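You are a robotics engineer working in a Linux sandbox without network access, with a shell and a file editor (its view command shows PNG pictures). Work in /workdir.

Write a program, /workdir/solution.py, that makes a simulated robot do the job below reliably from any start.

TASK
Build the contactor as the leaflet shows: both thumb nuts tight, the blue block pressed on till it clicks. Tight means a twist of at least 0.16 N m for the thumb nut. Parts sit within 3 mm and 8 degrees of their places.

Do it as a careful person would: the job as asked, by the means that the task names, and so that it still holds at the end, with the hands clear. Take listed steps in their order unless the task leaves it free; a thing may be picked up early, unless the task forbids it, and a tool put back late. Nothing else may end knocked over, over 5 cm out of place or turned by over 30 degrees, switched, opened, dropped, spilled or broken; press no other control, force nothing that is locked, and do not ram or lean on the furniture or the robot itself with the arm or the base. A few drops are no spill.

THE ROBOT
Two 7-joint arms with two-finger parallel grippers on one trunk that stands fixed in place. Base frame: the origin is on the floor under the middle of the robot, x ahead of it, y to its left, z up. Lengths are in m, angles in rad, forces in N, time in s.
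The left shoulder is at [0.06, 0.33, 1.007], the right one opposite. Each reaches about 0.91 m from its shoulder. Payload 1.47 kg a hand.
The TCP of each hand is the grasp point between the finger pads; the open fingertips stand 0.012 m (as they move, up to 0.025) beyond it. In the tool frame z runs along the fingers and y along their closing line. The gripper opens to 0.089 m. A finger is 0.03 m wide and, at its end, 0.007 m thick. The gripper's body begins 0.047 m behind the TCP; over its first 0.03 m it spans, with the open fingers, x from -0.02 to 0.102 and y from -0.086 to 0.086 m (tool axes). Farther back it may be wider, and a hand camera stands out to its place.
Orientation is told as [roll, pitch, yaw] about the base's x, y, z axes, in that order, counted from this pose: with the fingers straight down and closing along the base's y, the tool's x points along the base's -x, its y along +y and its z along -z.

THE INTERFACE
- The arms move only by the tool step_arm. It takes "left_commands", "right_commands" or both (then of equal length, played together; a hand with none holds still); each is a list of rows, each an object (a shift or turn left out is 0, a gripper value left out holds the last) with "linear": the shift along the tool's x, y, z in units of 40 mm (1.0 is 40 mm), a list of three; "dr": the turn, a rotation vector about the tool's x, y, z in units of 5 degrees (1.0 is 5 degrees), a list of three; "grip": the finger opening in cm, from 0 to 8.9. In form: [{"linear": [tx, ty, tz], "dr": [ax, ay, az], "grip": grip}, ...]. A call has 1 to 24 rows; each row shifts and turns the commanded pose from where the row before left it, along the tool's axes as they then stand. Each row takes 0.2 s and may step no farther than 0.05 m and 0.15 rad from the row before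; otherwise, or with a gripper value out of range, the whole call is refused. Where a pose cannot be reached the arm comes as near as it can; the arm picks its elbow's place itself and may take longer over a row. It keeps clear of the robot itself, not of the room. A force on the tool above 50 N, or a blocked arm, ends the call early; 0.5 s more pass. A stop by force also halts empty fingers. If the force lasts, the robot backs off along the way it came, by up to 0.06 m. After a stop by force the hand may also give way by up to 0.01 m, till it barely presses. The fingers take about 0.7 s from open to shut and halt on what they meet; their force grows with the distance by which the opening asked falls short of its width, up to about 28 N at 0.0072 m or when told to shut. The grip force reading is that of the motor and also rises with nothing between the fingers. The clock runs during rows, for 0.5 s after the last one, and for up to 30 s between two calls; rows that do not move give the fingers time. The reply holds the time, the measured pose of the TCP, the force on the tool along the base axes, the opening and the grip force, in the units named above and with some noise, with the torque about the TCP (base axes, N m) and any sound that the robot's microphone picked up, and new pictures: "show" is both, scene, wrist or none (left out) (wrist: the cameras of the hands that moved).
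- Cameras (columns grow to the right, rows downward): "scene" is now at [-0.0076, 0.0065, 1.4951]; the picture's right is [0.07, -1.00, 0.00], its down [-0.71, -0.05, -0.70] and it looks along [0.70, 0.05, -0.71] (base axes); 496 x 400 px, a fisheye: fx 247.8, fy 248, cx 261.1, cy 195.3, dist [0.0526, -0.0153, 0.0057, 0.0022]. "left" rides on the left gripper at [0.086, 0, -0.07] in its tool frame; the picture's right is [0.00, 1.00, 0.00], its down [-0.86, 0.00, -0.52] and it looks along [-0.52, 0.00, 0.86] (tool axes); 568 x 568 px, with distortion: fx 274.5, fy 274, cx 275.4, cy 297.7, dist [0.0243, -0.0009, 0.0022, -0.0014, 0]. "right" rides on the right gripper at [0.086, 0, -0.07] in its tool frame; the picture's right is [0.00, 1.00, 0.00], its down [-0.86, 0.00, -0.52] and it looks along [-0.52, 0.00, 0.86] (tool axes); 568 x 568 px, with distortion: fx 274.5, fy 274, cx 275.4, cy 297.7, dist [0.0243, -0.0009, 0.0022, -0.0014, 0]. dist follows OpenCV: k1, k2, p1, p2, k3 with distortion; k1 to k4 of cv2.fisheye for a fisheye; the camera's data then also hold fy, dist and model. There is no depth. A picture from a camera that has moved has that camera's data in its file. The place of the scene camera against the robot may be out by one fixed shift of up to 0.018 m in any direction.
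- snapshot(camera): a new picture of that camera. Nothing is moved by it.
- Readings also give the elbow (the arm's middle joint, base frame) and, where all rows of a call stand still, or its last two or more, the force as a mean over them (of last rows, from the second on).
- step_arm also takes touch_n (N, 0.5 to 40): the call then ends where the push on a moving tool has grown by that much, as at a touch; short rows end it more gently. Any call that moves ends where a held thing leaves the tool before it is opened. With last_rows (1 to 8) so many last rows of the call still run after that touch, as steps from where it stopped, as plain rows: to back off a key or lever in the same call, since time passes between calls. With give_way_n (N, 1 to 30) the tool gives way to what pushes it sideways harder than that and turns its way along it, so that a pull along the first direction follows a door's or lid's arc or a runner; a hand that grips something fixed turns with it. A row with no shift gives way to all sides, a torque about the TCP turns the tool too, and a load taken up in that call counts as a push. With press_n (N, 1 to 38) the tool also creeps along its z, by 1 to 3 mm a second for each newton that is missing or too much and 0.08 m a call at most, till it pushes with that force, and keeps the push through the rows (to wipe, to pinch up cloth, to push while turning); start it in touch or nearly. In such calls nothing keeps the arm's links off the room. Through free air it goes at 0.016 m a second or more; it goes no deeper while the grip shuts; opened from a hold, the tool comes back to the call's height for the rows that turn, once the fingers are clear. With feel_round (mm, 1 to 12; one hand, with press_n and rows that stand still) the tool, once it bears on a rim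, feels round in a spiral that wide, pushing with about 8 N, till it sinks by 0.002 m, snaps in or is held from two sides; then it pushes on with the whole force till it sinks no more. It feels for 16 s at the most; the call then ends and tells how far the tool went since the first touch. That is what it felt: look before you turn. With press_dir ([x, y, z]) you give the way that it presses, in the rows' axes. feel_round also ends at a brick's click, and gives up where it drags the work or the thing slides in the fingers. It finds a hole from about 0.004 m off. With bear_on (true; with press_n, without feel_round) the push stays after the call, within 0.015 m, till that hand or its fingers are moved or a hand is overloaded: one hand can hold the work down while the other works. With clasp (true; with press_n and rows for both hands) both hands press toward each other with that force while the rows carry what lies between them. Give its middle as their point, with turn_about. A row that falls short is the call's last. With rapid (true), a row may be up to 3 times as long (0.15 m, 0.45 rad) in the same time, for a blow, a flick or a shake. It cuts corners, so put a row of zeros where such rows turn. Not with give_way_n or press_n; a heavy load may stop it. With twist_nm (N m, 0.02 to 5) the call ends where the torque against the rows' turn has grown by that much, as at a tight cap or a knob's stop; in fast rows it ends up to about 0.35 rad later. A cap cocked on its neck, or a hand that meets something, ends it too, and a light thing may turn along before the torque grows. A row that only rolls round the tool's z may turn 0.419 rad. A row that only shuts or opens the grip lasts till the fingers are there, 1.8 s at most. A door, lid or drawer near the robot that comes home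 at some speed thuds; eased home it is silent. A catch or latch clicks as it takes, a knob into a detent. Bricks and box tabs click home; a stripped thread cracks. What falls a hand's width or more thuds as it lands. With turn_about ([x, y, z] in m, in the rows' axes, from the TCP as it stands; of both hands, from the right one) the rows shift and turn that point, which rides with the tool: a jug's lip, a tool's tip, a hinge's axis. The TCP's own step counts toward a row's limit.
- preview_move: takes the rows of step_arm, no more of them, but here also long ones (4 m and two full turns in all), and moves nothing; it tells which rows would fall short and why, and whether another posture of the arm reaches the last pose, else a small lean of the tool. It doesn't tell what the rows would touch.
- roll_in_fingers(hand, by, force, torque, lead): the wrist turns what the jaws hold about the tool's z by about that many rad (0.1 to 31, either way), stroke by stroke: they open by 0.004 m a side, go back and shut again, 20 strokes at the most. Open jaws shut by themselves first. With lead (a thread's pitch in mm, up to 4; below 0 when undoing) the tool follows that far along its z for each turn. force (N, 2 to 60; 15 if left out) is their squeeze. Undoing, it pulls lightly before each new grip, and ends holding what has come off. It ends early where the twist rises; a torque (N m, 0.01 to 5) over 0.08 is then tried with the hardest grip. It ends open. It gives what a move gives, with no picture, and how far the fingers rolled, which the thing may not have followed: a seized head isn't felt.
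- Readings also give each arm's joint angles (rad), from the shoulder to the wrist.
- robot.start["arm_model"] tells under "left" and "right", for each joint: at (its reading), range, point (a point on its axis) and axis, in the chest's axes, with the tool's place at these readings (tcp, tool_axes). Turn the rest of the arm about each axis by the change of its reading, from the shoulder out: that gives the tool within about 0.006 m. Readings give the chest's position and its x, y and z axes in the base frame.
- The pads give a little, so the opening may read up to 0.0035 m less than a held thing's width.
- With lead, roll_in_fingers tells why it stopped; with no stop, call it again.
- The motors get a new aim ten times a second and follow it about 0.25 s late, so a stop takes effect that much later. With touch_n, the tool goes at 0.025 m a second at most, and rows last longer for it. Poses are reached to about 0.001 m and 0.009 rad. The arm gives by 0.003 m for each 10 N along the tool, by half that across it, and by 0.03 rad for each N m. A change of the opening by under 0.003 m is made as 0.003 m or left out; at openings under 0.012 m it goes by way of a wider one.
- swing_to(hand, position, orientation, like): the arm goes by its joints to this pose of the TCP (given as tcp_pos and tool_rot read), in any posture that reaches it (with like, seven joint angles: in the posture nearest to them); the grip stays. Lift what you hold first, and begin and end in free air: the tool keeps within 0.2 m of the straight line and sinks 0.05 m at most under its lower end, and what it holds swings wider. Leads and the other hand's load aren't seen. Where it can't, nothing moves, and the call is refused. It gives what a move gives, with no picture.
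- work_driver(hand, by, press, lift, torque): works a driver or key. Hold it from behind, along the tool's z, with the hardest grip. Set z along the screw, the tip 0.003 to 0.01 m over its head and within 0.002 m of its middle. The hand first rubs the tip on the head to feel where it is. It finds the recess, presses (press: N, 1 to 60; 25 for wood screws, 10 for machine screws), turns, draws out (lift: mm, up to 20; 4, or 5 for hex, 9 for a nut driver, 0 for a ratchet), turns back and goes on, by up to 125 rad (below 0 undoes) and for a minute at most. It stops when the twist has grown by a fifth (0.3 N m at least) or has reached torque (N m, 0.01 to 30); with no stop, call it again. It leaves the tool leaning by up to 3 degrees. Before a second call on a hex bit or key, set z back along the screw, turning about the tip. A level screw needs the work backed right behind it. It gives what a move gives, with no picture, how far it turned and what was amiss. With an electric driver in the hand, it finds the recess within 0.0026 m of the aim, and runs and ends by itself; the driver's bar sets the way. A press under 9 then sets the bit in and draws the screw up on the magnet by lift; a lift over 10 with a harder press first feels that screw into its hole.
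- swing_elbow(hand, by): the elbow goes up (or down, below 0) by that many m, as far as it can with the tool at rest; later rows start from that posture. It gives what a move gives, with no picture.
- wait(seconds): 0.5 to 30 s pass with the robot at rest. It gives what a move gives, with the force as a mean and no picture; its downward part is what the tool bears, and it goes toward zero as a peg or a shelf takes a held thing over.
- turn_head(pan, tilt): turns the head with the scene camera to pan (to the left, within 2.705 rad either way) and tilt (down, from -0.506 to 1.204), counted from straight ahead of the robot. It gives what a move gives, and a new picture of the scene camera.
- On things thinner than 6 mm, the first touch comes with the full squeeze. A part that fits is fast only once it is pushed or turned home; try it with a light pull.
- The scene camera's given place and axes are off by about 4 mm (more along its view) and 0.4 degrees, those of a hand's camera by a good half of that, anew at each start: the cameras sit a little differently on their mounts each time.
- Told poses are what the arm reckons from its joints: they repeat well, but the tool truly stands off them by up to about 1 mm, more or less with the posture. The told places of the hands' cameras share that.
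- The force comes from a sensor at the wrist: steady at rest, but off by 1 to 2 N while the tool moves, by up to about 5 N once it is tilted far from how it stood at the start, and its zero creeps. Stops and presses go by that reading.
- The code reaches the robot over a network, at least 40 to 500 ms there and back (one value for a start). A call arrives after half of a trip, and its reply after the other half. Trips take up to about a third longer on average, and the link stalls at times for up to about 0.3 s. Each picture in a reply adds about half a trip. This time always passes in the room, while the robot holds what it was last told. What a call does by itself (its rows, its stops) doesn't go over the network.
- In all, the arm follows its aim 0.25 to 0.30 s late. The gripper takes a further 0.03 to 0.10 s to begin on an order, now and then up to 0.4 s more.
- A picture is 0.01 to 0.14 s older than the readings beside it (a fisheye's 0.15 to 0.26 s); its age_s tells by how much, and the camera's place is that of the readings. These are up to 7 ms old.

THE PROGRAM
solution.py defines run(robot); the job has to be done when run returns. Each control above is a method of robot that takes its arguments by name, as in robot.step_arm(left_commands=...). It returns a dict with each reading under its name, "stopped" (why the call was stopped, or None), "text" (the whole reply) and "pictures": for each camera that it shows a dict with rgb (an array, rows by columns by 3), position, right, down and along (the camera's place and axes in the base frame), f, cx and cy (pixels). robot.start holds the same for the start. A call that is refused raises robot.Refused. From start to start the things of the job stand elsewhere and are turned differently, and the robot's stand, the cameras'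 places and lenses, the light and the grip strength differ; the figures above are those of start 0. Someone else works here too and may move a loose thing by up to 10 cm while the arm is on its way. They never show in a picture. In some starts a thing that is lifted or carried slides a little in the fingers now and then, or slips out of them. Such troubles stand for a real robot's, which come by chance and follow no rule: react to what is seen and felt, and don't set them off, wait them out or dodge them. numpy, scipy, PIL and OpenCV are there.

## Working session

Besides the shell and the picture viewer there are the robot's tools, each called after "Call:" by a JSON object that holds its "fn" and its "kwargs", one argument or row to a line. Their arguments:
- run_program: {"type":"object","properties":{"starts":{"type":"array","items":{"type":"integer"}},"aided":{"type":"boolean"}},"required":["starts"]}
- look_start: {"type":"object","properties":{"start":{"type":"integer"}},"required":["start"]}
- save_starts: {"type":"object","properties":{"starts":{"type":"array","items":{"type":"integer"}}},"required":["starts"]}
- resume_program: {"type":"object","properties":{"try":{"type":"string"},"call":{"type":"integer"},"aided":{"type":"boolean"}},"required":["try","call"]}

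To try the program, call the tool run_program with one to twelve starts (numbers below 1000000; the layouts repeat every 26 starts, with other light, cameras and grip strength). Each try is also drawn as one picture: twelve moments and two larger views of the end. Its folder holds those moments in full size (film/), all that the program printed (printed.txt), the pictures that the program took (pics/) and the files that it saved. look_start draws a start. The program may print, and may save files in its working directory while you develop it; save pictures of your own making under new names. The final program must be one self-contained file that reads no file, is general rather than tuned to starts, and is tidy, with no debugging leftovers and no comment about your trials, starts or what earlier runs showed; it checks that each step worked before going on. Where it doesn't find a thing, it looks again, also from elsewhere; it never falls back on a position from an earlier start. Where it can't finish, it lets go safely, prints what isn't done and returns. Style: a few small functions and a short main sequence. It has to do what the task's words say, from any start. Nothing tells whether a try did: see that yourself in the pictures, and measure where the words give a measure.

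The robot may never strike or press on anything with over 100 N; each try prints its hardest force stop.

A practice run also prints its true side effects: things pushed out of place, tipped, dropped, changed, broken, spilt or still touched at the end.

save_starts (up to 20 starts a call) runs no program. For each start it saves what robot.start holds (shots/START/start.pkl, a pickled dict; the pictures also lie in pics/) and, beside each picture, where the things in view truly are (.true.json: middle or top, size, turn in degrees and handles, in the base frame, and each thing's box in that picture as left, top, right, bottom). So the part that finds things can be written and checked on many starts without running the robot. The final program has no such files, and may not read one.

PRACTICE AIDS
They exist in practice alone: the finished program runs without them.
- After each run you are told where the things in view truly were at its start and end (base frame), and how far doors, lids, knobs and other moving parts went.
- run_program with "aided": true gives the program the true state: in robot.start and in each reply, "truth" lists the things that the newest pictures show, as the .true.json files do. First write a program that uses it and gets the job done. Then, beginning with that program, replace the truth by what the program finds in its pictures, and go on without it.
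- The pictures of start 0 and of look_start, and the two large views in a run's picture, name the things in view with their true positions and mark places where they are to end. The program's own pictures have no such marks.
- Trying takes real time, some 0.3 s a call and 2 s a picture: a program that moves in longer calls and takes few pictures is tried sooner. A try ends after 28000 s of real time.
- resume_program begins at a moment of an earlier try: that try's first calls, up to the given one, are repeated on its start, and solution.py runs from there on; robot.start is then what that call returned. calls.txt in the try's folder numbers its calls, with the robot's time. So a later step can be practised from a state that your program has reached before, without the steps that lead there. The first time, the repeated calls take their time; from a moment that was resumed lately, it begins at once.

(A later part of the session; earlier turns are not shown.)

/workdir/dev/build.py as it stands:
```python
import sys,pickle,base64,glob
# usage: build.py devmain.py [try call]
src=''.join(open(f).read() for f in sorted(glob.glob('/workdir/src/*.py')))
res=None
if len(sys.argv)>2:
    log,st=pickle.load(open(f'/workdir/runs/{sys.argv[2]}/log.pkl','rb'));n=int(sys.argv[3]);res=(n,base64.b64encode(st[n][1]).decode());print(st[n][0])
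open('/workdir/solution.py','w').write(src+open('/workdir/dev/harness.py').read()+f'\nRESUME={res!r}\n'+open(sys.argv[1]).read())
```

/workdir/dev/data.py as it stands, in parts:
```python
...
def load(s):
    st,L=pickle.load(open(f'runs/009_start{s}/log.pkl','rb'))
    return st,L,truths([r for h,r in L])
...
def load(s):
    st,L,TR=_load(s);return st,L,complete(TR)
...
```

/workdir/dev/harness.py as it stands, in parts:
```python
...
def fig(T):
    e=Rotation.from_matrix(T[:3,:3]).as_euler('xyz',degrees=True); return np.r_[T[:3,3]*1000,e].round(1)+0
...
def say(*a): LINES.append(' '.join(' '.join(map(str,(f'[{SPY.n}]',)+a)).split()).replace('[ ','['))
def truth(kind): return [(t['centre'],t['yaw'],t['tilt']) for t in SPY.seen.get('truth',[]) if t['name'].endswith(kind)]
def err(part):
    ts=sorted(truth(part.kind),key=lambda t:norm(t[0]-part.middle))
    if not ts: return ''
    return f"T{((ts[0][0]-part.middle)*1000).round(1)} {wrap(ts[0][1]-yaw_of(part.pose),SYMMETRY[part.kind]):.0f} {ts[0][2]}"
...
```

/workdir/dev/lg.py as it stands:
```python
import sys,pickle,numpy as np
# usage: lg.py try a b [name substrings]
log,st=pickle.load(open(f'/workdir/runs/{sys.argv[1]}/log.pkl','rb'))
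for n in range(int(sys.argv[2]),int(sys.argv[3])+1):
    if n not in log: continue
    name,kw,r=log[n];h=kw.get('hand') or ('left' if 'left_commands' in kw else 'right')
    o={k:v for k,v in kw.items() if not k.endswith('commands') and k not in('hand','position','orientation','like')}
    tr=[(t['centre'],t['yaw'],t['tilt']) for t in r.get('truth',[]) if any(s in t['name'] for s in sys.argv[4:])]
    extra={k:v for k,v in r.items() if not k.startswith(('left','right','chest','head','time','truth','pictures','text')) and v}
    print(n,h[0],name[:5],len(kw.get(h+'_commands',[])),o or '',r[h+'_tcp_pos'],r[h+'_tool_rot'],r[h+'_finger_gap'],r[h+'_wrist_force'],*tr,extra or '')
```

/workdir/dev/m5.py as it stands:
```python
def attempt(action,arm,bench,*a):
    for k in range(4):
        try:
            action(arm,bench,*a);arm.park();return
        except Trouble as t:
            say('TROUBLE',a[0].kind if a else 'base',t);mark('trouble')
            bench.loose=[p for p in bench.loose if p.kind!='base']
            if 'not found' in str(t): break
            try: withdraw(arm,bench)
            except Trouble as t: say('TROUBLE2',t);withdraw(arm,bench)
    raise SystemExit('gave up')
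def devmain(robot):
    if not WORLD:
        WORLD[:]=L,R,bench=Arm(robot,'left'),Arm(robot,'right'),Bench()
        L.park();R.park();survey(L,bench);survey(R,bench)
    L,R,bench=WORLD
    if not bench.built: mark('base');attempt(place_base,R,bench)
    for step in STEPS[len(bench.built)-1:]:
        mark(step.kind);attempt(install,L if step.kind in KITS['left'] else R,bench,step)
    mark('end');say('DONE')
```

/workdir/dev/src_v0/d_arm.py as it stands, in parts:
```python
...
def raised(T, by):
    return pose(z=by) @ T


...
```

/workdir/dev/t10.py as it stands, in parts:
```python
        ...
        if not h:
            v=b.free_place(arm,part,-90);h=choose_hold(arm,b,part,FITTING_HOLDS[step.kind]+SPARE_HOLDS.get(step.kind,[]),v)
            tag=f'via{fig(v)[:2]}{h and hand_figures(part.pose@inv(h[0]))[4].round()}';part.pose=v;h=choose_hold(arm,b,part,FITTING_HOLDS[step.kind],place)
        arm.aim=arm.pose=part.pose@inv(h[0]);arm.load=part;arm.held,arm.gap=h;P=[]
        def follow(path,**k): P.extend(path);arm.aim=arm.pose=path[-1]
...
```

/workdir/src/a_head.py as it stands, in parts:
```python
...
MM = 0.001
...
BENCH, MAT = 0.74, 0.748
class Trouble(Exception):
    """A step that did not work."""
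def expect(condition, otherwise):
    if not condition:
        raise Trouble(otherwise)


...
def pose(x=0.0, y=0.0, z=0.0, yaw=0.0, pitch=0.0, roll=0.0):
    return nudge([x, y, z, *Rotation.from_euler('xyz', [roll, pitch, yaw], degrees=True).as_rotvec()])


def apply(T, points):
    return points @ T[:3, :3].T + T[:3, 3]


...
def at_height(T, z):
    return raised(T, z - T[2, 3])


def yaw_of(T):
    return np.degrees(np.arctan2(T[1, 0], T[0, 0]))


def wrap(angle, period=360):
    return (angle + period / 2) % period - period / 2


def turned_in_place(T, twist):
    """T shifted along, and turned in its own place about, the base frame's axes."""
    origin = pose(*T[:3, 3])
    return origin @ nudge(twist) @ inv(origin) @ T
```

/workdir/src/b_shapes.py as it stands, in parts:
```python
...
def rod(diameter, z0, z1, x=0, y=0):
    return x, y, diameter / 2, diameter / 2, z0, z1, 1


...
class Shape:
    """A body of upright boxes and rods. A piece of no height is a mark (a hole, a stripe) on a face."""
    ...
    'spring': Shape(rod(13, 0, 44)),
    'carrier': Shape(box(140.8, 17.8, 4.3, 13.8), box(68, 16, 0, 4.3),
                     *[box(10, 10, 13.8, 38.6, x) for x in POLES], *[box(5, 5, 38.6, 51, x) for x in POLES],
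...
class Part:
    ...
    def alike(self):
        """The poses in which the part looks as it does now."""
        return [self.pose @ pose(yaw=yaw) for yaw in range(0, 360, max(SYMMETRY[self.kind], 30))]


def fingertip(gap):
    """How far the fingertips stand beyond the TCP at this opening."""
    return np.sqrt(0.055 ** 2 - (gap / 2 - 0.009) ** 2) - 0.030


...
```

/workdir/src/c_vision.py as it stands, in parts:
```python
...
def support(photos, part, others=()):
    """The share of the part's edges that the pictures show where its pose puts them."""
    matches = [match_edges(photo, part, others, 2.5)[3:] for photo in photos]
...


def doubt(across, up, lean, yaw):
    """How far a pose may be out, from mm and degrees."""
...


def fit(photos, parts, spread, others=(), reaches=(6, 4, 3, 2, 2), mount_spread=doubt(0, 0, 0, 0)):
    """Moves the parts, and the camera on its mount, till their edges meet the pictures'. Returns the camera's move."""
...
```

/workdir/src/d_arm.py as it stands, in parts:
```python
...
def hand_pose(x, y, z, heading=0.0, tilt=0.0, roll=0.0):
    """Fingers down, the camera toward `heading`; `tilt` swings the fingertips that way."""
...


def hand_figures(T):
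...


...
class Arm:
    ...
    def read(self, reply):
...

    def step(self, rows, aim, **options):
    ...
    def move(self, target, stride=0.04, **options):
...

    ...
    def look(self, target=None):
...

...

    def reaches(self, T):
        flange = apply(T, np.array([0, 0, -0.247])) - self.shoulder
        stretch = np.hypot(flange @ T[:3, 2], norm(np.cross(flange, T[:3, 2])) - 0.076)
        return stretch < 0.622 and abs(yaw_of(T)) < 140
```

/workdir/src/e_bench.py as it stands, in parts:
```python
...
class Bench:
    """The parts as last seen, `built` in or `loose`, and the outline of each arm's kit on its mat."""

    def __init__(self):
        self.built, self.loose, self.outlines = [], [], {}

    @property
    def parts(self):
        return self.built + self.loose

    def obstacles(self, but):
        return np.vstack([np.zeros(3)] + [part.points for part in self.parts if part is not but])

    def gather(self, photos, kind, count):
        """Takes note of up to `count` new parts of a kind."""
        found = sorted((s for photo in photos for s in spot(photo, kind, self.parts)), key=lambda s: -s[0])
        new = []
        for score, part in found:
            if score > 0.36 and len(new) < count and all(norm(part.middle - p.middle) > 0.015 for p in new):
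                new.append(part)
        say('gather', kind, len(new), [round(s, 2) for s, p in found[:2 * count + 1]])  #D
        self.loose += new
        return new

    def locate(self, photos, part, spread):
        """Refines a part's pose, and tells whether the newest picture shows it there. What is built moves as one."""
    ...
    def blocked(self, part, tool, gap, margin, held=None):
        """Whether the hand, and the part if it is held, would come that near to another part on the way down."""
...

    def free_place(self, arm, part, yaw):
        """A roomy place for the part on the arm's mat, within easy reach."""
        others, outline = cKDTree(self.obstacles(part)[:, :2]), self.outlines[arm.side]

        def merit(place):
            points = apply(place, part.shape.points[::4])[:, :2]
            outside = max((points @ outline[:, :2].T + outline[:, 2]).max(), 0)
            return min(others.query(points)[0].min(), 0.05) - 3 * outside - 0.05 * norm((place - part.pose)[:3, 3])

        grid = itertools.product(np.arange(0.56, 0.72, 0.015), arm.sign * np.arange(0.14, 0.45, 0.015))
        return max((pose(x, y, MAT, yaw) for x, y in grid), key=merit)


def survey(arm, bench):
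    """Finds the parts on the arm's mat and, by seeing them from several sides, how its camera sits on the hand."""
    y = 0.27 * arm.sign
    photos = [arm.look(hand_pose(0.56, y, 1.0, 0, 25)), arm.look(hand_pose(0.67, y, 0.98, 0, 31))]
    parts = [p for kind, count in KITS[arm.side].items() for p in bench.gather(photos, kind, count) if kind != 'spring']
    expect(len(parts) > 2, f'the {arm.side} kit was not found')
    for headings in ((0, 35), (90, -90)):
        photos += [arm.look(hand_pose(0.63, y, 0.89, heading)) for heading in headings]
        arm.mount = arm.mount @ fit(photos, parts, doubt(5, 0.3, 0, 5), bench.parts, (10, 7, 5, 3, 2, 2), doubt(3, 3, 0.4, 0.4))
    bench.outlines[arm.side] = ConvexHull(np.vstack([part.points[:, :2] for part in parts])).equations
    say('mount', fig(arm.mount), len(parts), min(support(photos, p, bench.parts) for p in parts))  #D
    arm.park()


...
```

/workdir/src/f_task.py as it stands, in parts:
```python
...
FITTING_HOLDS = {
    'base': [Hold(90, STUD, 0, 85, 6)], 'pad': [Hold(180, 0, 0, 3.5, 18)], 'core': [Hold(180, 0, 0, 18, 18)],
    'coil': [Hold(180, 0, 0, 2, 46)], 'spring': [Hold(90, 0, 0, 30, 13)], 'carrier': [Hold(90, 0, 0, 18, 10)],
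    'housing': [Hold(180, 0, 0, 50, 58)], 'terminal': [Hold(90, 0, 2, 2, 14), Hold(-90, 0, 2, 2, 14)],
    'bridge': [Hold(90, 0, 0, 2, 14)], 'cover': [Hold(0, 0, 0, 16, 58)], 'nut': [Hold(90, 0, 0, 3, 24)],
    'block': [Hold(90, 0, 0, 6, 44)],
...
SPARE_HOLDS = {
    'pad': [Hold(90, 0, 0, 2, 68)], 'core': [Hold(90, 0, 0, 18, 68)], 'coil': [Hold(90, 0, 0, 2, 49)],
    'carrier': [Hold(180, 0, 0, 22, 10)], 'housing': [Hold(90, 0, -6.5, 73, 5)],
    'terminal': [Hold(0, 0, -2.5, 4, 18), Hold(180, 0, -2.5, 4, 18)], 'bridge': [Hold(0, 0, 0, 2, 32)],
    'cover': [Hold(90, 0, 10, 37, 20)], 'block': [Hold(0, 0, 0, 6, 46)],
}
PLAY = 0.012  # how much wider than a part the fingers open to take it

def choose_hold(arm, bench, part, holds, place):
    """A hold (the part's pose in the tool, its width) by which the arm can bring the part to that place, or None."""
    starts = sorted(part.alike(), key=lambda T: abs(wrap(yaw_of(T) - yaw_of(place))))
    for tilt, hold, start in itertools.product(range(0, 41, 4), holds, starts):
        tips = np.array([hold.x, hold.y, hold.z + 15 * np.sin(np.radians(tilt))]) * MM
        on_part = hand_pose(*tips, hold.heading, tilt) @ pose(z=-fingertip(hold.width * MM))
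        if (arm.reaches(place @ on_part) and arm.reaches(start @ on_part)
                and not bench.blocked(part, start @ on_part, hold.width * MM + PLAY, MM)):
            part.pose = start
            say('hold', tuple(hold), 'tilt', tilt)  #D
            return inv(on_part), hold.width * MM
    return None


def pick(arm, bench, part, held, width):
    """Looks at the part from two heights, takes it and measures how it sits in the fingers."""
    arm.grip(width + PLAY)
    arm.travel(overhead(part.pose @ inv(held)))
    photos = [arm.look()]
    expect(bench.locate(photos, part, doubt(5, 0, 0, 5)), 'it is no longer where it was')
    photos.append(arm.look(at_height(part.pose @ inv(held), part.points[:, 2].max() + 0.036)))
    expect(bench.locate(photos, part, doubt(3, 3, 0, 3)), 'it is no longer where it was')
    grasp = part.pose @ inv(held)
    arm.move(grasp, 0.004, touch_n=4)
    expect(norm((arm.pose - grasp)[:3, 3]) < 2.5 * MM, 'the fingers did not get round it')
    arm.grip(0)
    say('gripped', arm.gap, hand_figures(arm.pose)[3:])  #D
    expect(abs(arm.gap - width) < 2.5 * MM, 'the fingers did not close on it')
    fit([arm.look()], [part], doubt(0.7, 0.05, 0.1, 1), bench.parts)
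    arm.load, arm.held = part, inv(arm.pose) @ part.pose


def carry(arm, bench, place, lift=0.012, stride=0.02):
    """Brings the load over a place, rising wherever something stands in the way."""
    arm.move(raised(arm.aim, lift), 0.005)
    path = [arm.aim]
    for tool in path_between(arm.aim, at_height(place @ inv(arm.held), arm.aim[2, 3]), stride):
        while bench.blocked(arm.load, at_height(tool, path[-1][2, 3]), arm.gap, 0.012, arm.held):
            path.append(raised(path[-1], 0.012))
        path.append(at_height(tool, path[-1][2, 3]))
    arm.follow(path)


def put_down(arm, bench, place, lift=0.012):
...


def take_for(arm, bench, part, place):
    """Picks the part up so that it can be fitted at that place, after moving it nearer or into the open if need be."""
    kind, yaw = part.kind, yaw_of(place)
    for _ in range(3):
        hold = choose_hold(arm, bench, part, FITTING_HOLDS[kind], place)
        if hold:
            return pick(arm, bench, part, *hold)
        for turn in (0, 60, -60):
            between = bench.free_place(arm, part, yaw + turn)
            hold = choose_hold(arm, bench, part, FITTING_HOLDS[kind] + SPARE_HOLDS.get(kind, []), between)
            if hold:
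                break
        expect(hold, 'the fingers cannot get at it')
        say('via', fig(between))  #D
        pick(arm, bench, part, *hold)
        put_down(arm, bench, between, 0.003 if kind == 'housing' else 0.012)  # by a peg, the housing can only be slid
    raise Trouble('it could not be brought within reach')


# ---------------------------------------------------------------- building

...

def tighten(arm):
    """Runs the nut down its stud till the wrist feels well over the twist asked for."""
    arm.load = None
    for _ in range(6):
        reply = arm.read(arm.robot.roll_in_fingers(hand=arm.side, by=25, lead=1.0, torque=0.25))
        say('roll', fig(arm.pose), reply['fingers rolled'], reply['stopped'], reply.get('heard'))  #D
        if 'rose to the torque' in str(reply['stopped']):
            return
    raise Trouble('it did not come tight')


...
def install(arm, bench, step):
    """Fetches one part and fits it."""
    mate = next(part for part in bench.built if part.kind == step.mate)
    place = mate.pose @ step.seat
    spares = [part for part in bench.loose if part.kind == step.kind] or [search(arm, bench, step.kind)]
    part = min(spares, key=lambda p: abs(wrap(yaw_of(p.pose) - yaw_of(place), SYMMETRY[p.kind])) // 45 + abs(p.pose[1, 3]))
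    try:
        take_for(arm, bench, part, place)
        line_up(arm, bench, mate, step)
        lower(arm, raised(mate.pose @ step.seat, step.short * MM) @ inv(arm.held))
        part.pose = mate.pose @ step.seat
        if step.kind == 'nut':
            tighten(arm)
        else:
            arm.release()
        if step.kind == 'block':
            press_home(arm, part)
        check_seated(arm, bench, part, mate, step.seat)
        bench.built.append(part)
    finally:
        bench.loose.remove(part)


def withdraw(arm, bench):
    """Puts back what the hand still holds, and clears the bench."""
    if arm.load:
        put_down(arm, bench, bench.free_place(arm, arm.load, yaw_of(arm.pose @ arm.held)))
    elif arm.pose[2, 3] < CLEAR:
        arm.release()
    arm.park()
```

```bash
cd /workdir && python3 dev/lg.py 016_start105 98 106 core base pad | sed 's/{.stopped.*//' | cut -c1-250;python3 dev/lg.py 016_start105 186 189 core base pad | sed 's/{.stopped.*//'| cut -c1-250; python3 dev/lg.py 016_start3 185 188 core base | sed 's/{.stopped.*//'| cut -c1-250; sed -n '/===== core/,/===== coil/p' runs/016_start105/say.txt | grep -v "peck [12][0-9]" | cut -c1-170; grep -B4 -A6 "TROUBLE coil" runs/016_start104/say.txt | cut -c1-190
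```

```text
98 l step_ 24 {'touch_n': 4} [0.6143, 0.0078, 0.8314] [0.0, -0.005, -1.586] 0.018 [0.3, 0.1, -1.8] ([0.615, 0.009, 0.804], -90.0, 0) ([0.615, 0.01, 0.75], -90.0, 0) ([0.614, 0.009, 0.805], -91.0, 0) 
99 l step_ 5 {'touch_n': 4} [0.6146, 0.0072, 0.8123] [0.0, -0.005, -1.586] 0.018 [0.1, 0.1, -2.1] ([0.615, 0.009, 0.804], -90.0, 0) ([0.615, 0.01, 0.75], -90.0, 0) ([0.615, 0.008, 0.786], -91.0, 0) 
100 l step_ 1 {'show': 'wrist'} [0.6144, 0.007, 0.8125] [0.0, -0.005, -1.586] 0.018 [0.0, 0.1, -2.0] ([0.615, 0.009, 0.804], -90.0, 0) ([0.615, 0.01, 0.75], -90.0, 0) ([0.615, 0.008, 0.786], -91.0, 0) 
101 l step_ 1  [0.6144, 0.007, 0.812] [0.0, -0.005, -1.586] 0.018 [0.2, 0.2, -2.1] ([0.615, 0.009, 0.804], -90.0, 0) ([0.615, 0.01, 0.75], -90.0, 0) ([0.615, 0.008, 0.785], -91.0, 0) 
102 l step_ 15 {'touch_n': 2} [0.6146, 0.0068, 0.8065] [0.0, -0.003, -1.586] 0.018 [0.3, 0.0, -2.0] ([0.615, 0.009, 0.804], -90.0, 0) ([0.615, 0.01, 0.75], -90.0, 0) ([0.615, 0.008, 0.78], -91.0, 0) 
103 l step_ 1  [0.6146, 0.0068, 0.8082] [0.0, -0.005, -1.586] 0.018 [0.1, 0.0, -2.2] ([0.615, 0.009, 0.804], -90.0, 0) ([0.615, 0.01, 0.75], -90.0, 0) ([0.615, 0.008, 0.781], -91.0, 0) 
104 l step_ 1  [0.6135, 0.0077, 0.8084] [0.0, 0.006, -1.578] 0.018 [0.1, 0.0, -2.3] ([0.615, 0.009, 0.804], -90.0, 0) ([0.615, 0.01, 0.75], -90.0, 0) ([0.614, 0.009, 0.782], -90.0, 0) 
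105 l step_ 12 {'touch_n': 2} [0.6135, 0.0075, 0.8069] [0.0, 0.006, -1.578] 0.018 [0.0, 0.1, -2.1] ([0.615, 0.009, 0.804], -90.0, 0) ([0.615, 0.01, 0.75], -90.0, 0) ([0.614, 0.009, 0.78], -90.0, 0) 
106 l step_ 1  [0.6136, 0.0077, 0.8085] [0.0, 0.006, -1.578] 0.018 [0.2, 0.2, -2.1] ([0.615, 0.009, 0.804], -90.0, 0) ([0.615, 0.01, 0.75], -90.0, 0) ([0.614, 0.009, 0.782], -90.0, 0) 
186 l step_ 12 {'touch_n': 2} [0.6127, 0.0047, 0.807] [0.002, 0.005, -1.592] 0.018 [0.2, 0.2, -2.3] ([0.615, 0.009, 0.804], -90.0, 0) ([0.615, 0.009, 0.75], -90.0, 0) ([0.613, 0.006, 0.78], -91.0, 0) 
187 l step_ 1  [0.6129, 0.0047, 0.8085] [0.002, 0.005, -1.592] 0.018 [0.2, 0.1, -2.4] ([0.615, 0.009, 0.804], -90.0, 0) ([0.615, 0.009, 0.75], -90.0, 0) ([0.613, 0.006, 0.782], -91.0, 0) 
188 l step_ 1  [0.6166, 0.0094, 0.8083] [0.002, -0.004, -1.591] 0.018 [0.4, 0.0, -2.8] ([0.615, 0.009, 0.804], -90.0, 0) ([0.615, 0.009, 0.75], -90.0, 0) ([0.617, 0.01, 0.781], -91.0, 0) 
189 l step_ 12 {'touch_n': 2} [0.6164, 0.0092, 0.8069] [0.002, -0.004, -1.593] 0.018 [0.1, 0.2, -2.2] ([0.615, 0.009, 0.804], -90.0, 0) ([0.615, 0.009, 0.75], -90.0, 0) ([0.617, 0.01, 0.78], -91.0, 0) 
185 l step_ 16 {'touch_n': 2} [0.6142, 0.0058, 0.81] [0.0, -0.005, -1.571] 0.018 [0.1, -0.5, -1.8] ([0.615, 0.008, 0.804], -90.0, 0) ([0.615, 0.006, 0.78], -90.0, 0) 
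186 l step_ 1  [0.6138, 0.0055, 0.8114] [-0.002, -0.005, -1.571] 0.018 [-0.4, -0.3, -1.8] ([0.615, 0.008, 0.804], -90.0, 0) ([0.614, 0.006, 0.782], -90.0, 0) 
187 l step_ 1  [0.6172, 0.0087, 0.8118] [0.002, 0.004, -1.58] 0.018 [-0.4, -0.6, -1.9] ([0.615, 0.008, 0.804], -90.0, 0) ([0.618, 0.009, 0.782], -90.0, 0) 
188 l step_ 16 {'touch_n': 2} [0.618, 0.0094, 0.8103] [0.002, 0.004, -1.58] 0.018 [-0.3, -0.2, -1.0] ([0.615, 0.008, 0.804], -90.0, 0) ([0.618, 0.01, 0.78], -90.0, 0) 
[86] ===== core t 181.6
[86] hold (180, 0, 0, 18, 18) tilt 0
[89] locate core [651.6 256.5 748.9 0. 0. -101.8] by [-0.2 0.2 0. -0.6] [0.89] [0.92] T[0.4 -0.5 -0.8] 1 0
[91] locate core [651.4 256.6 749.7 0. 0. -101.3] by [0. -0.2 0.8 0.5] [0.9, 0.75] [0.85 0.68 0.59 0.58 0.82 0.7 ] T[0.6 -0.6 -1.6] 0 0
[93] gripped 0.018 [78.41 -0. 0. ]
[97] slid [0.5 -0.4 -0.5 0. -0.4 -0.2] 0.63 0.73 0.018 T[0.3 -0.6 -1.9] -1 0
[97] locate base [614.3 9.5 740.9 0. 0. -89.9] by [-0.3 -0.2 0. -0.1] [0.86] [0.89 0.88 0.8 0.57 0.79 0.86] T[0.7 -0.5 -0.4] -0 0
[100] slid [-0.6 -0.1 0.6 0.3 0. 0.4] 0.68 0.72 0.018 T[0.3 -0.5 -1.3] -1 0
[100] locate base [614.3 9.4 741.3 0. 0. -89.9] by [0.1 -0.1 0.4 0. ] [0.64, 0.77] [0.72 0.46 0.54 0.3 0.37 0.69] T[0.7 -0.4 -0.8] -0 0
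[102] peck 0 [0.73 -0.98 8.07]
[105] peck 1 [-0.37 -0.28 8.47]
[108] peck 2 [0.13 -1.18 8.27]
[111] peck 3 [1.13 0.72 8.57]
[114] peck 4 [-1.27 -0.18 8.47]
[117] peck 5 [0.93 -0.68 8.37]
[120] peck 6 [-0.87 1.12 8.27]
[123] peck 7 [-0.37 -0.78 8.47]
[126] peck 8 [1.53 0.22 8.37]
[129] peck 9 [-1.17 0.42 8.37]
[190] TROUBLE core it does not go down onto its seat
[190] ===== trouble t 311.3
[204] gather core 1 [np.float64(0.76)]
[204] found [649.6 259.3 748. 0. 0. 86.3] T[0.4 0.7 0.1] 3 0
[204] hold (180, 0, 0, 18, 18) tilt 0
[207] locate core [650.2 259.8 748. 0. 0. -91.9] by [-0.6 0.6 0. 1.8] [0.84] [0.87 0.73 0.64 0.83 0.84 0.84] T[-0.2 0.2 0.1] 1 0
[209] locate core [649.9 260. 749.6 0. 0. -91.2] by [-0.2 -0.3 1.6 0.7] [0.83, 0.72] [0.8 0.67 0.6 0.56 0.77 0.71] T[0.1 -0. -1.5] 0 0
[211] gripped 0.018 [88.61 -0. 0. ]
[215] slid [0.7 0.1 -0.7 -0.1 -0.7 -0.5] 0.69 0.75 0.018 T[1. 0.1 -2. ] -0 0
[215] locate base [614.4 9.4 741.3 0. 0. -90. ] by [0. 0.1 0. 0. ] [0.89] [0.92] T[0.6 -0.4 -0.8] -0 0
[218] slid [-0.9 -0.1 -0.9 0.1 0.9 -0.9] 0.51 0.69 0.018 T[0.2 -0. -1.2] -0 0
[218] locate base [614.3 9.4 741.4 0. 0. -89.9] by [0. -0.1 0.1 0.1] [0.65, 0.81] [0.75 0.5 0.59 0.31 0.39 0.72] T[0.7 -0.4 -0.9] -0 0
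[220] peck 0 [0.27 -0.16 0.25]
[226] locate base [614.6 9.2 741. 0. 0. -89.9] by [0.2 0.3 -0.4 0. ] [0.76, 0.78] [0.8 0.76 0.77 0.77 0.68 0.77] T[0.4 -0.2 -0.5] -0 0
[226] locate core [614.5 9.3 754.3 0. 0. -90.4] by [-0.1 0. -0.7 -0.6] [0.8, 0.72] [0.79 0.5 0.46 0.77 0.74 0.76] T[0.5 -0.3 -0.2] 0 0
[226] seated True [-0.1 0. -0.7 0. 0. -0.6]
[228] ===== coil t 400.2
[118] ===== coil t 259.9
[118] hold (180, 0, 0, 2, 46) tilt 0
[121] locate coil [592.5 350.6 748.5 0. 0. -80.6] by [0.2 -0.1 0. 0. ] [1.0] [1.03] T[0.5 -0.6 -0.4] -0 0
[123] locate coil [592.5 350.6 748.5 0. 0. -80.6] by [0.1 0. 0. 0. ] [1.0, 0.01] [0.5 0.47 0.47 0.47 0.47 0.46] T[25.5 -83.6 -0.4] -17 0
[123] TROUBLE coil it is no longer where it was
[123] ===== trouble t 270.0
[131] gather coil 1 [np.float64(0.89)]
[131] found [617.4 266.7 748. 0. 0. 82.2] T[0.6 0.3 0.1] -0 0
[131] hold (180, 0, 0, 2, 46) tilt 0
[134] locate coil [617.4 266.7 748. 0. 0. -97.8] by [0. 0. 0. 0.] [1.0] [1.03] T[0.6 0.3 0.1] -0 0
[136] locate coil [617.7 266.7 748.6 0. 0. -97.8] by [0. 0.3 0.6 0. ] [1.0, 0.95] [1.01] T[0.3 0.3 -0.5] -0 0
```

```bash
cd /workdir && cat dev/e5.py dev/e6.py | cut -c1-220; head -c 2500 runs/008_start3/printed.txt; python3 - <<'E'
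import pickle
log,st=pickle.load(open('/workdir/runs/016_start105/log.pkl','rb'))
for n in range(99,116):
    r=log[n][2];rows=log[n][1]['left_commands']
    import numpy as np
    print(n,(np.sum([x.get('linear',[0,0,0]) for x in rows],0)*40).round(2),np.radians(np.sum([x.get('dr',[0,0,0]) for x in rows],0)*5).round(4),r['left_tcp_pos'],r['left_tool_rot'],r['left_joint angles'])
E
```

```text
def run(robot):
    R=Arm(robot,'right');LOG=[]
    swing(R,[0.58,-0.05,0.95],tool(0,0),[0.5,0,0,2,0,1,0])
    R.go([0.58,-0.0,0.86]);R.step([{}]*3)
    for ax in range(3):
        for d in [.2]*14+[-.2]*14:
            v=np.zeros(3);v[ax]=d/1000
            r=R.step([{'linear':list(R.R.T@v/.04)}],show='wrist');r['pictures']['right'].pop('rgb');LOG.append((v,r))
    pickle.dump((robot.start,LOG),open('log.pkl','wb'))
    print(robot.preview_move(right_commands=[{'linear':[0,0,.01]}]))

def run(robot):
    LOG=[]
    L=Arm(robot,'left');R=Arm(robot,'right')
    swing(L,[0.5,0.36,1.03],tool(0,15),[0,0,0,2,0,1,0])
    swing(R,[0.5,-0.36,1.03],tool(0,15),[0,0,0,2,0,1,0])
    for A,s in ((L,1),(R,-1)):
        V=[(.56,.27,1.0,0,25),(.67,.27,.98,0,31),(.62,.03,1.0,0,31),(.62,.2,.95,0,15),(.70,.26,.87,0,30),(.63,.27,.87,-90,0),(.63,.27,.87,0,0),(.63,.27,.87,90,0),(.66,.33,.835,0,5)]
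        for x,y,z,h,t in V:
            r=A.go([x,y*s,z],tool(h,t),show='wrist',still=1);LOG.append((A.name,r))
            if np.abs(A.err()[0]).max()>3: print('short',x,y,z,h,t,A.err())
        q=r[A.name+'_joint angles']
        r=A.take(robot.swing_elbow(hand=A.name,by=0.1));print(q,r[A.name+'_joint angles'],A.err()[0])
        A.go([0.5,0.36*s,1.03],tool(0,15))
    pickle.dump((robot.start,LOG),open('log.pkl','wb'))
{'stopped': None, 'text': 'every row is in reach', 'every row is in reach': '', 'truth': [{'name': 'contactor base', 'centre': [0.761, 0.0, 0.804], 'size': [0.176, 0.066, 0.128], 'yaw': -92.0, 'tilt': 0, 'foot_top_z': [0.74, 0.868]}, {'name': 'buffer pad', 'centre': [0.584, 0.196, 0.752], 'size': [0.067, 0.018, 0.008], 'yaw': -90.0, 'tilt': 0, 'foot_top_z': [0.748, 0.756]}, {'name': 'magnet core', 'centre': [0.659, 0.196, 0.766], 'size': [0.068, 0.018, 0.036], 'yaw': -90.0, 'tilt': 0, 'foot_top_z': [0.748, 0.784]}, {'name': 'contactor coil', 'centre': [0.599, 0.326, 0.76], 'size': [0.049, 0.046, 0.024], 'yaw': -90.0, 'tilt': 0, 'foot_top_z': [0.748, 0.772]}, {'name': 'return spring', 'centre': [0.684, 0.351, 0.77], 'size': [0.013, 0.013, 0.044], 'yaw': -90.0, 'tilt': 0, 'foot_top_z': [0.748, 0.792]}, {'name': 'armature carrier', 'centre': [0.744, 0.231, 0.774], 'size': [0.141, 0.018, 0.052], 'yaw': -90.0, 'tilt': 0, 'foot_top_z': [0.748, 0.8]}, {'name': 'contactor housing', 'centre': [0.829, 0.292, 0.788], 'size': [0.15, 0.058, 0.08], 'yaw': -90.0, 'tilt': 0, 'foot_top_z': [0.748, 0.828]}, {'name': 'copper terminal', 'centre': [0.574, -0.16, 0.754], 'size': [0.014, 0.036, 0.011], 'yaw': 90.0, 'tilt': 0, 'foot_top_z': [0.748, 0.759]}, {'name': 'copper terminal', 'centre': [0.658, -0.16, 0.754], 'size': [0.014, 0.036, 0.011], 'yaw': -90.0, 'tilt': 0, 'foot_top_z':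 [0.748, 0.759]}, {'name': 'copper terminal', 'centre': [0.574, -0.21, 0.754], 'size': [0.014, 0.036, 0.011], 'yaw': 90.0, 'tilt': 0, 'foot_top_z': [0.748, 0.759]}, {'name': 'copper terminal', 'centre': [0.658, -0.21, 0.754], 'size': [0.014, 0.036, 0.011], 'yaw': -90.0, 'tilt': 0, 'foot_top_z': [0.748, 0.759]}, {'name': 'contact bridge', 'centre': [0.73, -0.21, 0.752], 'size': [0.014, 0.032, 0.009], 'yaw': -90.0, 'tilt': 0, 'foot_top_z': [0.748, 0.757]}, {'name': 'copper terminal', 'centre': [0.574, -0.26, 0.754], 'size': [0.014, 0.036, 0.011], 'yaw': 90.0, 'tilt': 0, 'foot_top_z': [0.748, 0.759]}, {'name': 'copper terminal', 'centre': [0.658, -0.26, 0.754], 'size': [0.014, 0.036, 0.011], 'yaw': -90.0, 'tilt': 0, 'foot_top_z': [0.748, 0.759]}, {'name': 'contact bridge', 'centre': [0.73, -0.26, 0.752], 'size': [0.014, 0.032, 0.009], 'yaw': -90.0, 'tilt': 0, 'foot_top_z': [0.748, 0.757]}, {'name': 'arc cover', 'centre': [0.825, -0.27, 0.769], 'size': [0.15, 0.058, 0.043], 'yaw': -90.0, 'tilt': 0, 'foot_top_z': [0.748, 0.791]}], 'pictures': {}}
99 [ 0.09 -0.13 19.74] [-0.0004  0.0008  0.0001] [0.6146, 0.0072, 0.8123] [0.0, -0.005, -1.586] [0.408, 0.754, 0.161, 1.415, -0.127, 0.979, 2.152]
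100 [0 0 0] [0. 0. 0.] [0.6144, 0.007, 0.8125] [0.0, -0.005, -1.586] [0.408, 0.754, 0.161, 1.415, -0.127, 0.979, 2.152]
101 [ 0.12 -0.21 -0.  ] [-0.0006  0.0012 -0.0004] [0.6144, 0.007, 0.812] [0.0, -0.005, -1.586] [0.408, 0.754, 0.161, 1.417, -0.127, 0.977, 2.152]
102 [ 0.13 -0.11 14.56] [-0.0003  0.0006 -0.0001] [0.6146, 0.0068, 0.8065] [0.0, -0.003, -1.586] [0.41, 0.763, 0.159, 1.417, -0.127, 0.97, 2.154]
103 [-0.  0. -2.] [0. 0. 0.] [0.6146, 0.0068, 0.8082] [0.0, -0.005, -1.586] [0.41, 0.761, 0.159, 1.417, -0.127, 0.972, 2.154]
104 [ 0.6  -0.58 -0.  ] [-0.0006  0.0009 -0.0022] [0.6135, 0.0077, 0.8084] [0.0, 0.006, -1.578] [0.417, 0.757, 0.152, 1.419, -0.131, 0.976, 2.166]
105 [ 0.06 -0.02 11.52] [-0.0003 -0.001   0.0008] [0.6135, 0.0075, 0.8069] [0.0, 0.006, -1.578] [0.417, 0.761, 0.152, 1.419, -0.131, 0.974, 2.166]
106 [ 0.  0. -2.] [ 0.  0. -0.] [0.6136, 0.0077, 0.8085] [0.0, 0.006, -1.578] [0.417, 0.757, 0.152, 1.417, -0.131, 0.977, 2.166]
107 [-0.9   0.43 -0.  ] [-0.0006 -0.0019  0.0042] [0.6137, 0.0069, 0.8091] [0.0, -0.005, -1.586] [0.412, 0.757, 0.157, 1.421, -0.126, 0.972, 2.154]
108 [4.000e-02 1.000e-02 1.195e+01] [-0.0003  0.0006  0.    ] [0.614, 0.0066, 0.8067] [0.0, -0.003, -1.586] [0.412, 0.761, 0.157, 1.421, -0.126, 0.969, 2.152]
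109 [-0.  0. -2.] [-0. -0.  0.] [0.6137, 0.0068, 0.8081] [0.0, -0.005, -1.586] [0.412, 0.759, 0.157, 1.419, -0.126, 0.97, 2.152]
110 [ 1.5   0.47 -0.  ] [-0.0006  0.0009  0.0025] [0.6151, 0.0089, 0.8088] [0.0, -0.005, -1.586] [0.408, 0.757, 0.155, 1.419, -0.126, 0.972, 2.149]
111 [-0.05 -0.13 11.71] [-0.0003  0.0006  0.0004] [0.615, 0.0085, 0.807] [0.0, -0.003, -1.586] [0.41, 0.761, 0.155, 1.421, -0.126, 0.969, 2.149]
112 [-0.  0. -2.] [-0. -0. -0.] [0.6146, 0.0087, 0.8081] [0.0, -0.005, -1.586] [0.41, 0.757, 0.155, 1.421, -0.124, 0.972, 2.149]
113 [-0.93 -1.6  -0.  ] [-0.0006  0.0009 -0.0045] [0.6126, 0.0082, 0.809] [0.009, 0.004, -1.586] [0.419, 0.747, 0.148, 1.436, -0.133, 0.962, 2.161]
114 [-8.000e-02  1.000e-02  1.195e+01] [ 0.001  -0.0007 -0.0004] [0.6126, 0.0076, 0.8069] [0.009, 0.004, -1.586] [0.421, 0.752, 0.148, 1.435, -0.133, 0.96, 2.161]
115 [-0.    0.01 -2.  ] [ 0. -0. -0.] [0.6125, 0.0077, 0.8085] [0.009, 0.004, -1.586] [0.421, 0.749, 0.148, 1.435, -0.133, 0.962, 2.161]
```

```bash
cd /workdir
python3 - <<'E'
def sub(p,a,b):
    s=open('/workdir/src/'+p).read();assert s.count(a)==1,(p,a,s.count(a));open('/workdir/src/'+p,'w').write(s.replace(a,b))
sub('b_shapes.py',"""    'carrier': Shape(""","""    'pin': Shape(rod(6, 0, 20)),
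    'carrier': Shape(""")
sub('e_bench.py','''"""The parts as last seen, `built` in or `loose`, and the outline of each arm's kit on its mat."""''','''"""The parts as last seen, `built` in or `loose`, the `pins` that held the springs, and each kit's outline."""''')
sub('e_bench.py',"self.built, self.loose, self.outlines = [], [], {}","self.built, self.loose, self.pins, self.outlines = [], [], [], {}")
sub('e_bench.py',"for part in self.parts if part is not but]","for part in self.parts + self.pins if part is not but]")
s=open('/workdir/src/e_bench.py').read()
a=s.index('    def free_place');b=s.index('def survey')
s=s[:a]+'''    def free_places(self, arm, part, yaw, sliding=False):
        """Places for the part on the arm's mat, near that yaw, the roomiest first."""
        others, outline = cKDTree(self.obstacles(part)[:, :2]), self.outlines[arm.side]

        def cost(place):
            points, now = apply(place, part.shape.points[::5])[:, :2], part.points[::5, :2]
            outside = max((points @ outline[:, :2].T + outline[:, 2]).max(), 0)
            room = others.query(np.linspace(points, now, 6) if sliding else points, distance_upper_bound=0.05)[0].min()
            return 2 * outside - min(room, 0.05) + 0.05 * norm((place - part.pose)[:3, 3]) + abs(wrap(yaw_of(place) - yaw)) / 3000

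        grid = itertools.product(np.arange(0.56, 0.79, 0.015), arm.sign * np.arange(0.14, 0.45, 0.02), (0, 30, -30, 75, -75))
        return sorted((pose(x, y, MAT, yaw + turn) for x, y, turn in grid), key=cost)


'''+s[b:]
s=s.replace("[round(s, 2) for s, p in found[:2 * count + 1]]","np.array([s for s, p in found[:2 * count + 1]])")
open('/workdir/src/e_bench.py','w').write(s)
s=open('/workdir/src/f_task.py').read()
def rep(name,nxt,new):
    global s
    a=s.index('def '+name+'(');b=s.index(nxt,a);s=s[:a]+new+'\n\n'+s[b:]
rep('choose_hold','def pick','''def grips(holds, steepest=40):
    """The tool's pose on the part and the width gripped, for these holds with the hand tilted more and more."""
    for tilt, hold in itertools.product(range(0, steepest + 1, 4), holds):
        tips = np.array([hold.x, hold.y, hold.z + 15 * np.sin(np.radians(tilt))]) * MM
        yield hand_pose(*tips, hold.heading, tilt) @ pose(z=-fingertip(hold.width * MM)), hold.width * MM


def choose_hold(arm, bench, part, holds, place):
    """A hold (the part's pose in the tool, its width) by which the arm can bring the part to that place, or None."""
    starts = sorted(part.alike(), key=lambda T: abs(wrap(yaw_of(T) - yaw_of(place))))
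    for (on_part, width), start in itertools.product(grips(holds), starts):
        grasp = start @ on_part
        if arm.reaches(place @ on_part) and arm.reaches(grasp) and not bench.blocked(part, grasp, width + PLAY, MM):
            part.pose = start
            say('hold', width, hand_figures(grasp)[3:])  #D
            return inv(on_part), width
    return None
''')
s=s.replace("""    fit([arm.look()], [part], doubt(0.7, 0.05, 0.1, 1), bench.parts)
""","""    part.pose = part.pose @ pose(yaw=wrap(yaw_of(arm.pose @ held) - yaw_of(part.pose)))  # the fingers square it
    fit([arm.look()], [part], doubt(0.7, 0.05, 0.1, 0.05), bench.parts)
    if part.kind == 'spring':
        bench.pins.append(Part('pin', part.pose))
""")
rep('take_for','# -----','''def take_for(arm, bench, part, place):
    """Picks the part up so that it can be fitted at that place, after moving it nearer or into the open if need be."""
    fitting = FITTING_HOLDS[part.kind]
    sliding = part.kind == 'housing'  # it is too heavy to lift by a peg
    for _ in range(3):
        hold = choose_hold(arm, bench, part, fitting, place)
        if hold:
            return pick(arm, bench, part, *hold)
        part.pose = min(part.alike(), key=lambda T: abs(wrap(yaw_of(T) - yaw_of(place))))
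        for between in bench.free_places(arm, part, yaw_of(place), sliding)[:300]:
            if any(arm.reaches(between @ on_part, 0.004) for on_part, _ in grips(fitting, 12)):
                hold = choose_hold(arm, bench, part, fitting + SPARE_HOLDS.get(part.kind, []), between)
            if hold:
                break
        expect(hold, 'the fingers cannot get at it')
        say('via', fig(between))  #D
        pick(arm, bench, part, *hold)
        put_down(arm, bench, between, 0.003 if sliding else 0.012)
    raise Trouble('it could not be brought within reach')
''')
s=s.replace("arm.gap, 0.012, arm.held):","arm.gap, min(lift, 0.012), arm.held):")
rep('line_up','def tighten','''def check_hold(arm, bench):
    """Looks whether the load has slid down in the fingers, and by how much."""
    photo, part, tried = arm.look(), arm.load, []
    for slide in (0, 2.5, 5, 7.5, 10, 12.5, 15) if part.kind != 'spring' else ():
        part.pose = raised(arm.pose @ arm.held, -slide * MM)
        fit([photo], [part], doubt(0.2, 2, 1, 0.1) if slide else doubt(0.5, 0.2, 0.3, 0.2), bench.parts, (3, 3, 2))
        tried.append((support([photo], part, bench.parts) + 0.15 * (slide == 0), part.pose))
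    seen, where = max(tried, key=lambda t: t[0], default=(1, arm.pose @ arm.held))
    part.pose = arm.pose @ arm.held
    say('slid', fig(inv(part.pose) @ where), np.array([t[0] for t in tried]), arm.gap, err(part))  #D
    expect(seen > 0.55, 'it has turned in the fingers')
    if norm((where - part.pose)[:3, 3]) > 2 * MM:
        say('TROUBLE slide')  #D
        part.pose, arm.held = where, inv(arm.pose) @ where
    return photo


def line_up(arm, bench, mate, step):
    """Brings the load just over its seat and measures the mate afresh."""
    carry(arm, bench, mate.pose @ step.seat)
    photos = [check_hold(arm, bench)]
    bench.locate(photos, mate, doubt(3, 0, 0, 3))
    if not arm.move(raised(mate.pose @ step.seat, (step.entry + 5) * MM) @ inv(arm.held), 0.003, touch_n=3):
        arm.move(raised(arm.aim, 4 * MM))
    photos.append(check_hold(arm, bench))
    expect(bench.locate(photos, mate, doubt(2, 0.5, 0, 2)), 'the contactor is no longer where it was')


def lower(arm, bench, place):
    """Lowers the load lightly. Where it bears too early, it is lifted and tried again along a small spiral."""
    centre, lowest, tries = place, np.inf, 0
    while tries < 40:
        radius, angle = 0.3 * MM * np.sqrt(tries), 2.4 * tries
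        wobble = 0.008 * np.sin(np.array([0.9, 1.3, 2.0]) * tries)
        aim = turned_in_place(centre, [radius * np.cos(angle), radius * np.sin(angle), 0, *wobble]) @ inv(arm.held)
        arm.move(at_height(aim, arm.aim[2, 3]))
        arm.move(raised(aim, -1.5 * MM), MM, touch_n=2)
        say('peck', tries, fig(inv(place) @ arm.pose @ arm.held))  #D
        above = (arm.pose @ arm.held - place)[2, 3]
        if above < min(1.6 + 0.2 * tries, 2.2) * MM:
            return
        if above < lowest - 3 * MM:
            centre, lowest, tries = pose(*(aim @ arm.held - place)[:3, 3]) @ place, above, 0
        arm.move(raised(arm.aim, 2 * MM))
        tries += 1
        if tries % 10 == 3:
            check_hold(arm, bench)
    raise Trouble('it does not go down onto its seat')
''')
s=s.replace("bench.free_place(arm, arm.load, yaw_of(arm.pose @ arm.held))","bench.free_places(arm, arm.load, yaw_of(arm.pose @ arm.held))[0]")
s=s.replace("lower(arm, raised(mate.pose @ step.seat, step.short * MM) @ inv(arm.held))","lower(arm, bench, raised(mate.pose @ step.seat, step.short * MM))")
open('/workdir/src/f_task.py','w').write(s)
sub('d_arm.py',"def reaches(self, T):","def reaches(self, T, spare=0.0):")
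sub('d_arm.py',"stretch < 0.622 and","stretch < 0.625 - spare and")
E
sed -i "s/    raise SystemExit('gave up')/    say('TROUBLE GAVE UP');arm.park()/" dev/m5.py
python3 - <<'E'
s=open('/workdir/dev/t10.py').read()
s=s.replace("""            v=b.free_place(arm,part,-90);h=choose_hold(arm,b,part,FITTING_HOLDS[step.kind]+SPARE_HOLDS.get(step.kind,[]),v)
""","""            F=FITTING_HOLDS[step.kind]
            for i,v in enumerate(b.free_places(arm,part,-90,step.kind=='housing')):
                if any(arm.reaches(v@o,.004) for o,_ in grips(F,12)): h=choose_hold(arm,b,part,F+SPARE_HOLDS.get(step.kind,[]),v)
                if h: break
            print('  ',s,step.kind,i,fig(part.pose)[[0,1,5]],fig(v)[[0,1,5]],'room',round(cKDTree(b.obstacles(part)[:,:2]).query(apply(v,part.shape.points)[:,:2])[0].min()*1000))
""").replace("        arm.aim=arm.pose=part","        if step.kind=='spring': b.pins.append(Part('pin',part.pose))\n        arm.aim=arm.pose=part").replace(",*out)",",*[o for o in out if 'via' in o])")
open('/workdir/dev/t10.py','w').write(s)
E
python3 dev/build.py dev/m5.py && python3 dev/t10.py
```

```text
   27 housing 5 [ 836.8  318.5 -101. ] [ 770.  300. -120.] room 59
   27 cover 0 [ 845.3 -298.7  -77. ] [ 785. -280.  -15.] room 56
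27 4.4 houvia[770. 300.]20.0 t8 h72 covvia[ 785. -280.]28.0 t8 h44
   31 housing 3 [846.7 332.8 -78. ] [ 770.  260. -120.] room 52
   31 cover 0 [ 829. -300.  -90.] [ 770. -260.  -15.] room 68
31 4.1 houvia[770. 260.]20.0 t12 h72 covvia[ 770. -260.]20.0 t4 h44
   32 housing 3 [ 849.9  311.9 -104. ] [ 770.  300. -120.] room 47
   32 cover 1 [ 824.5 -324.5  -95. ] [ 770. -280.  -15.] room 69
32 3.4 houvia[770. 300.]20.0 t8 h72 covvia[ 770. -280.]20.0 t4 h44
   35 housing 4 [820.4 271.3 -95. ] [ 770.  260. -120.] room 65
   35 cover 0 [ 829.7 -297.2  -88. ] [ 770. -260.  -15.] room 67
35 3.1 houvia[770. 260.]16.0 t12 h72 covvia[ 770. -260.]20.0 t4 h44
   40 housing 5 [867.2 312.4 -92. ] [ 785.  240. -165.] room 68
   40 cover 0 [ 840.7 -285.8  -97. ] [ 785. -240.  -15.] room 68
40 3.0 houvia[785. 240.]24.0 t8 h72 covvia[ 785. -240.]24.0 t8 h44
   44 housing 7 [834.8 372.1 -75. ] [ 770.  300. -120.] room 57
   44 cover 1 [ 816.7 -316.2  -88. ] [ 755. -280.  -15.] room 65
44 2.9 houvia[770. 300.]20.0 t8 h72 covvia[ 755. -280.]16.0 t-0 h44
   46 housing 3 [850.  297.5 -99. ] [ 770.  260. -120.] room 56
   46 cover 0 [ 839.7 -261.2  -88. ] [ 785. -240.  -15.] room 53
46 2.9 houvia[770. 260.]20.0 t12 h72 covvia[ 785. -240.]24.0 t8 h44
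   47 housing 7 [838.7 355.8 -78. ] [ 770.  300. -120.] room 50
   47 cover 0 [ 845.6 -294.7  -85. ] [ 785. -260.  -15.] room 66
47 3.0 houvia[770. 300.]20.0 t8 h72 covvia[ 785. -260.]24.0 t8 h44
```

```bash
cd /workdir && sed -i 's/return 2 \* outside - min(room, 0.05) + 0.05 \* norm((place - part.pose)\[:3, 3\]) + abs(wrap(yaw_of(place) - yaw)) \/ 3000/return 2 * outside - min(room, 0.04) + 0.05 * norm((place - part.pose)[:3, 3]) + abs(wrap(yaw_of(place) - yaw)) \/ 1500/' src/e_bench.py && sed -i 's/between @ on_part, 0.004)/between @ on_part, 0.008)/' src/f_task.py && sed -i 's/v@o,.004/v@o,.008/' dev/t10.py && python3 dev/build.py dev/m5.py && python3 dev/t10.py | grep room
```

```text
   27 housing 7 [ 836.8  318.5 -101. ] [ 770.  320. -120.] room 49
   27 cover 0 [ 845.3 -298.7  -77. ] [ 740. -280.  -90.] room 21
   31 housing 9 [846.7 332.8 -78. ] [ 770.  280. -120.] room 42
   31 cover 0 [ 829. -300.  -90.] [ 725. -260.  -90.] room 23
   32 housing 4 [ 849.9  311.9 -104. ] [ 770.  300. -120.] room 47
   32 cover 1 [ 824.5 -324.5  -95. ] [ 725. -280.  -90.] room 18
   35 housing 4 [820.4 271.3 -95. ] [740. 240. -90.] room 31
   35 cover 0 [ 829.7 -297.2  -88. ] [ 710. -260.  -90.] room 24
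   40 housing 7 [867.2 312.4 -92. ] [ 770.  280. -120.] room 32
   40 cover 2 [ 840.7 -285.8  -97. ] [ 740. -240.  -90.] room 15
   44 housing 13 [834.8 372.1 -75. ] [ 770.  320. -120.] room 47
   44 cover 0 [ 816.7 -316.2  -88. ] [ 710. -280.  -90.] room 22
   46 housing 6 [850.  297.5 -99. ] [ 770.  280. -120.] room 46
   46 cover 0 [ 839.7 -261.2  -88. ] [ 725. -220.  -90.] room 27
   47 housing 11 [838.7 355.8 -78. ] [ 770.  320. -120.] room 40
   47 cover 0 [ 845.6 -294.7  -85. ] [ 740. -260.  -90.] room 25
```

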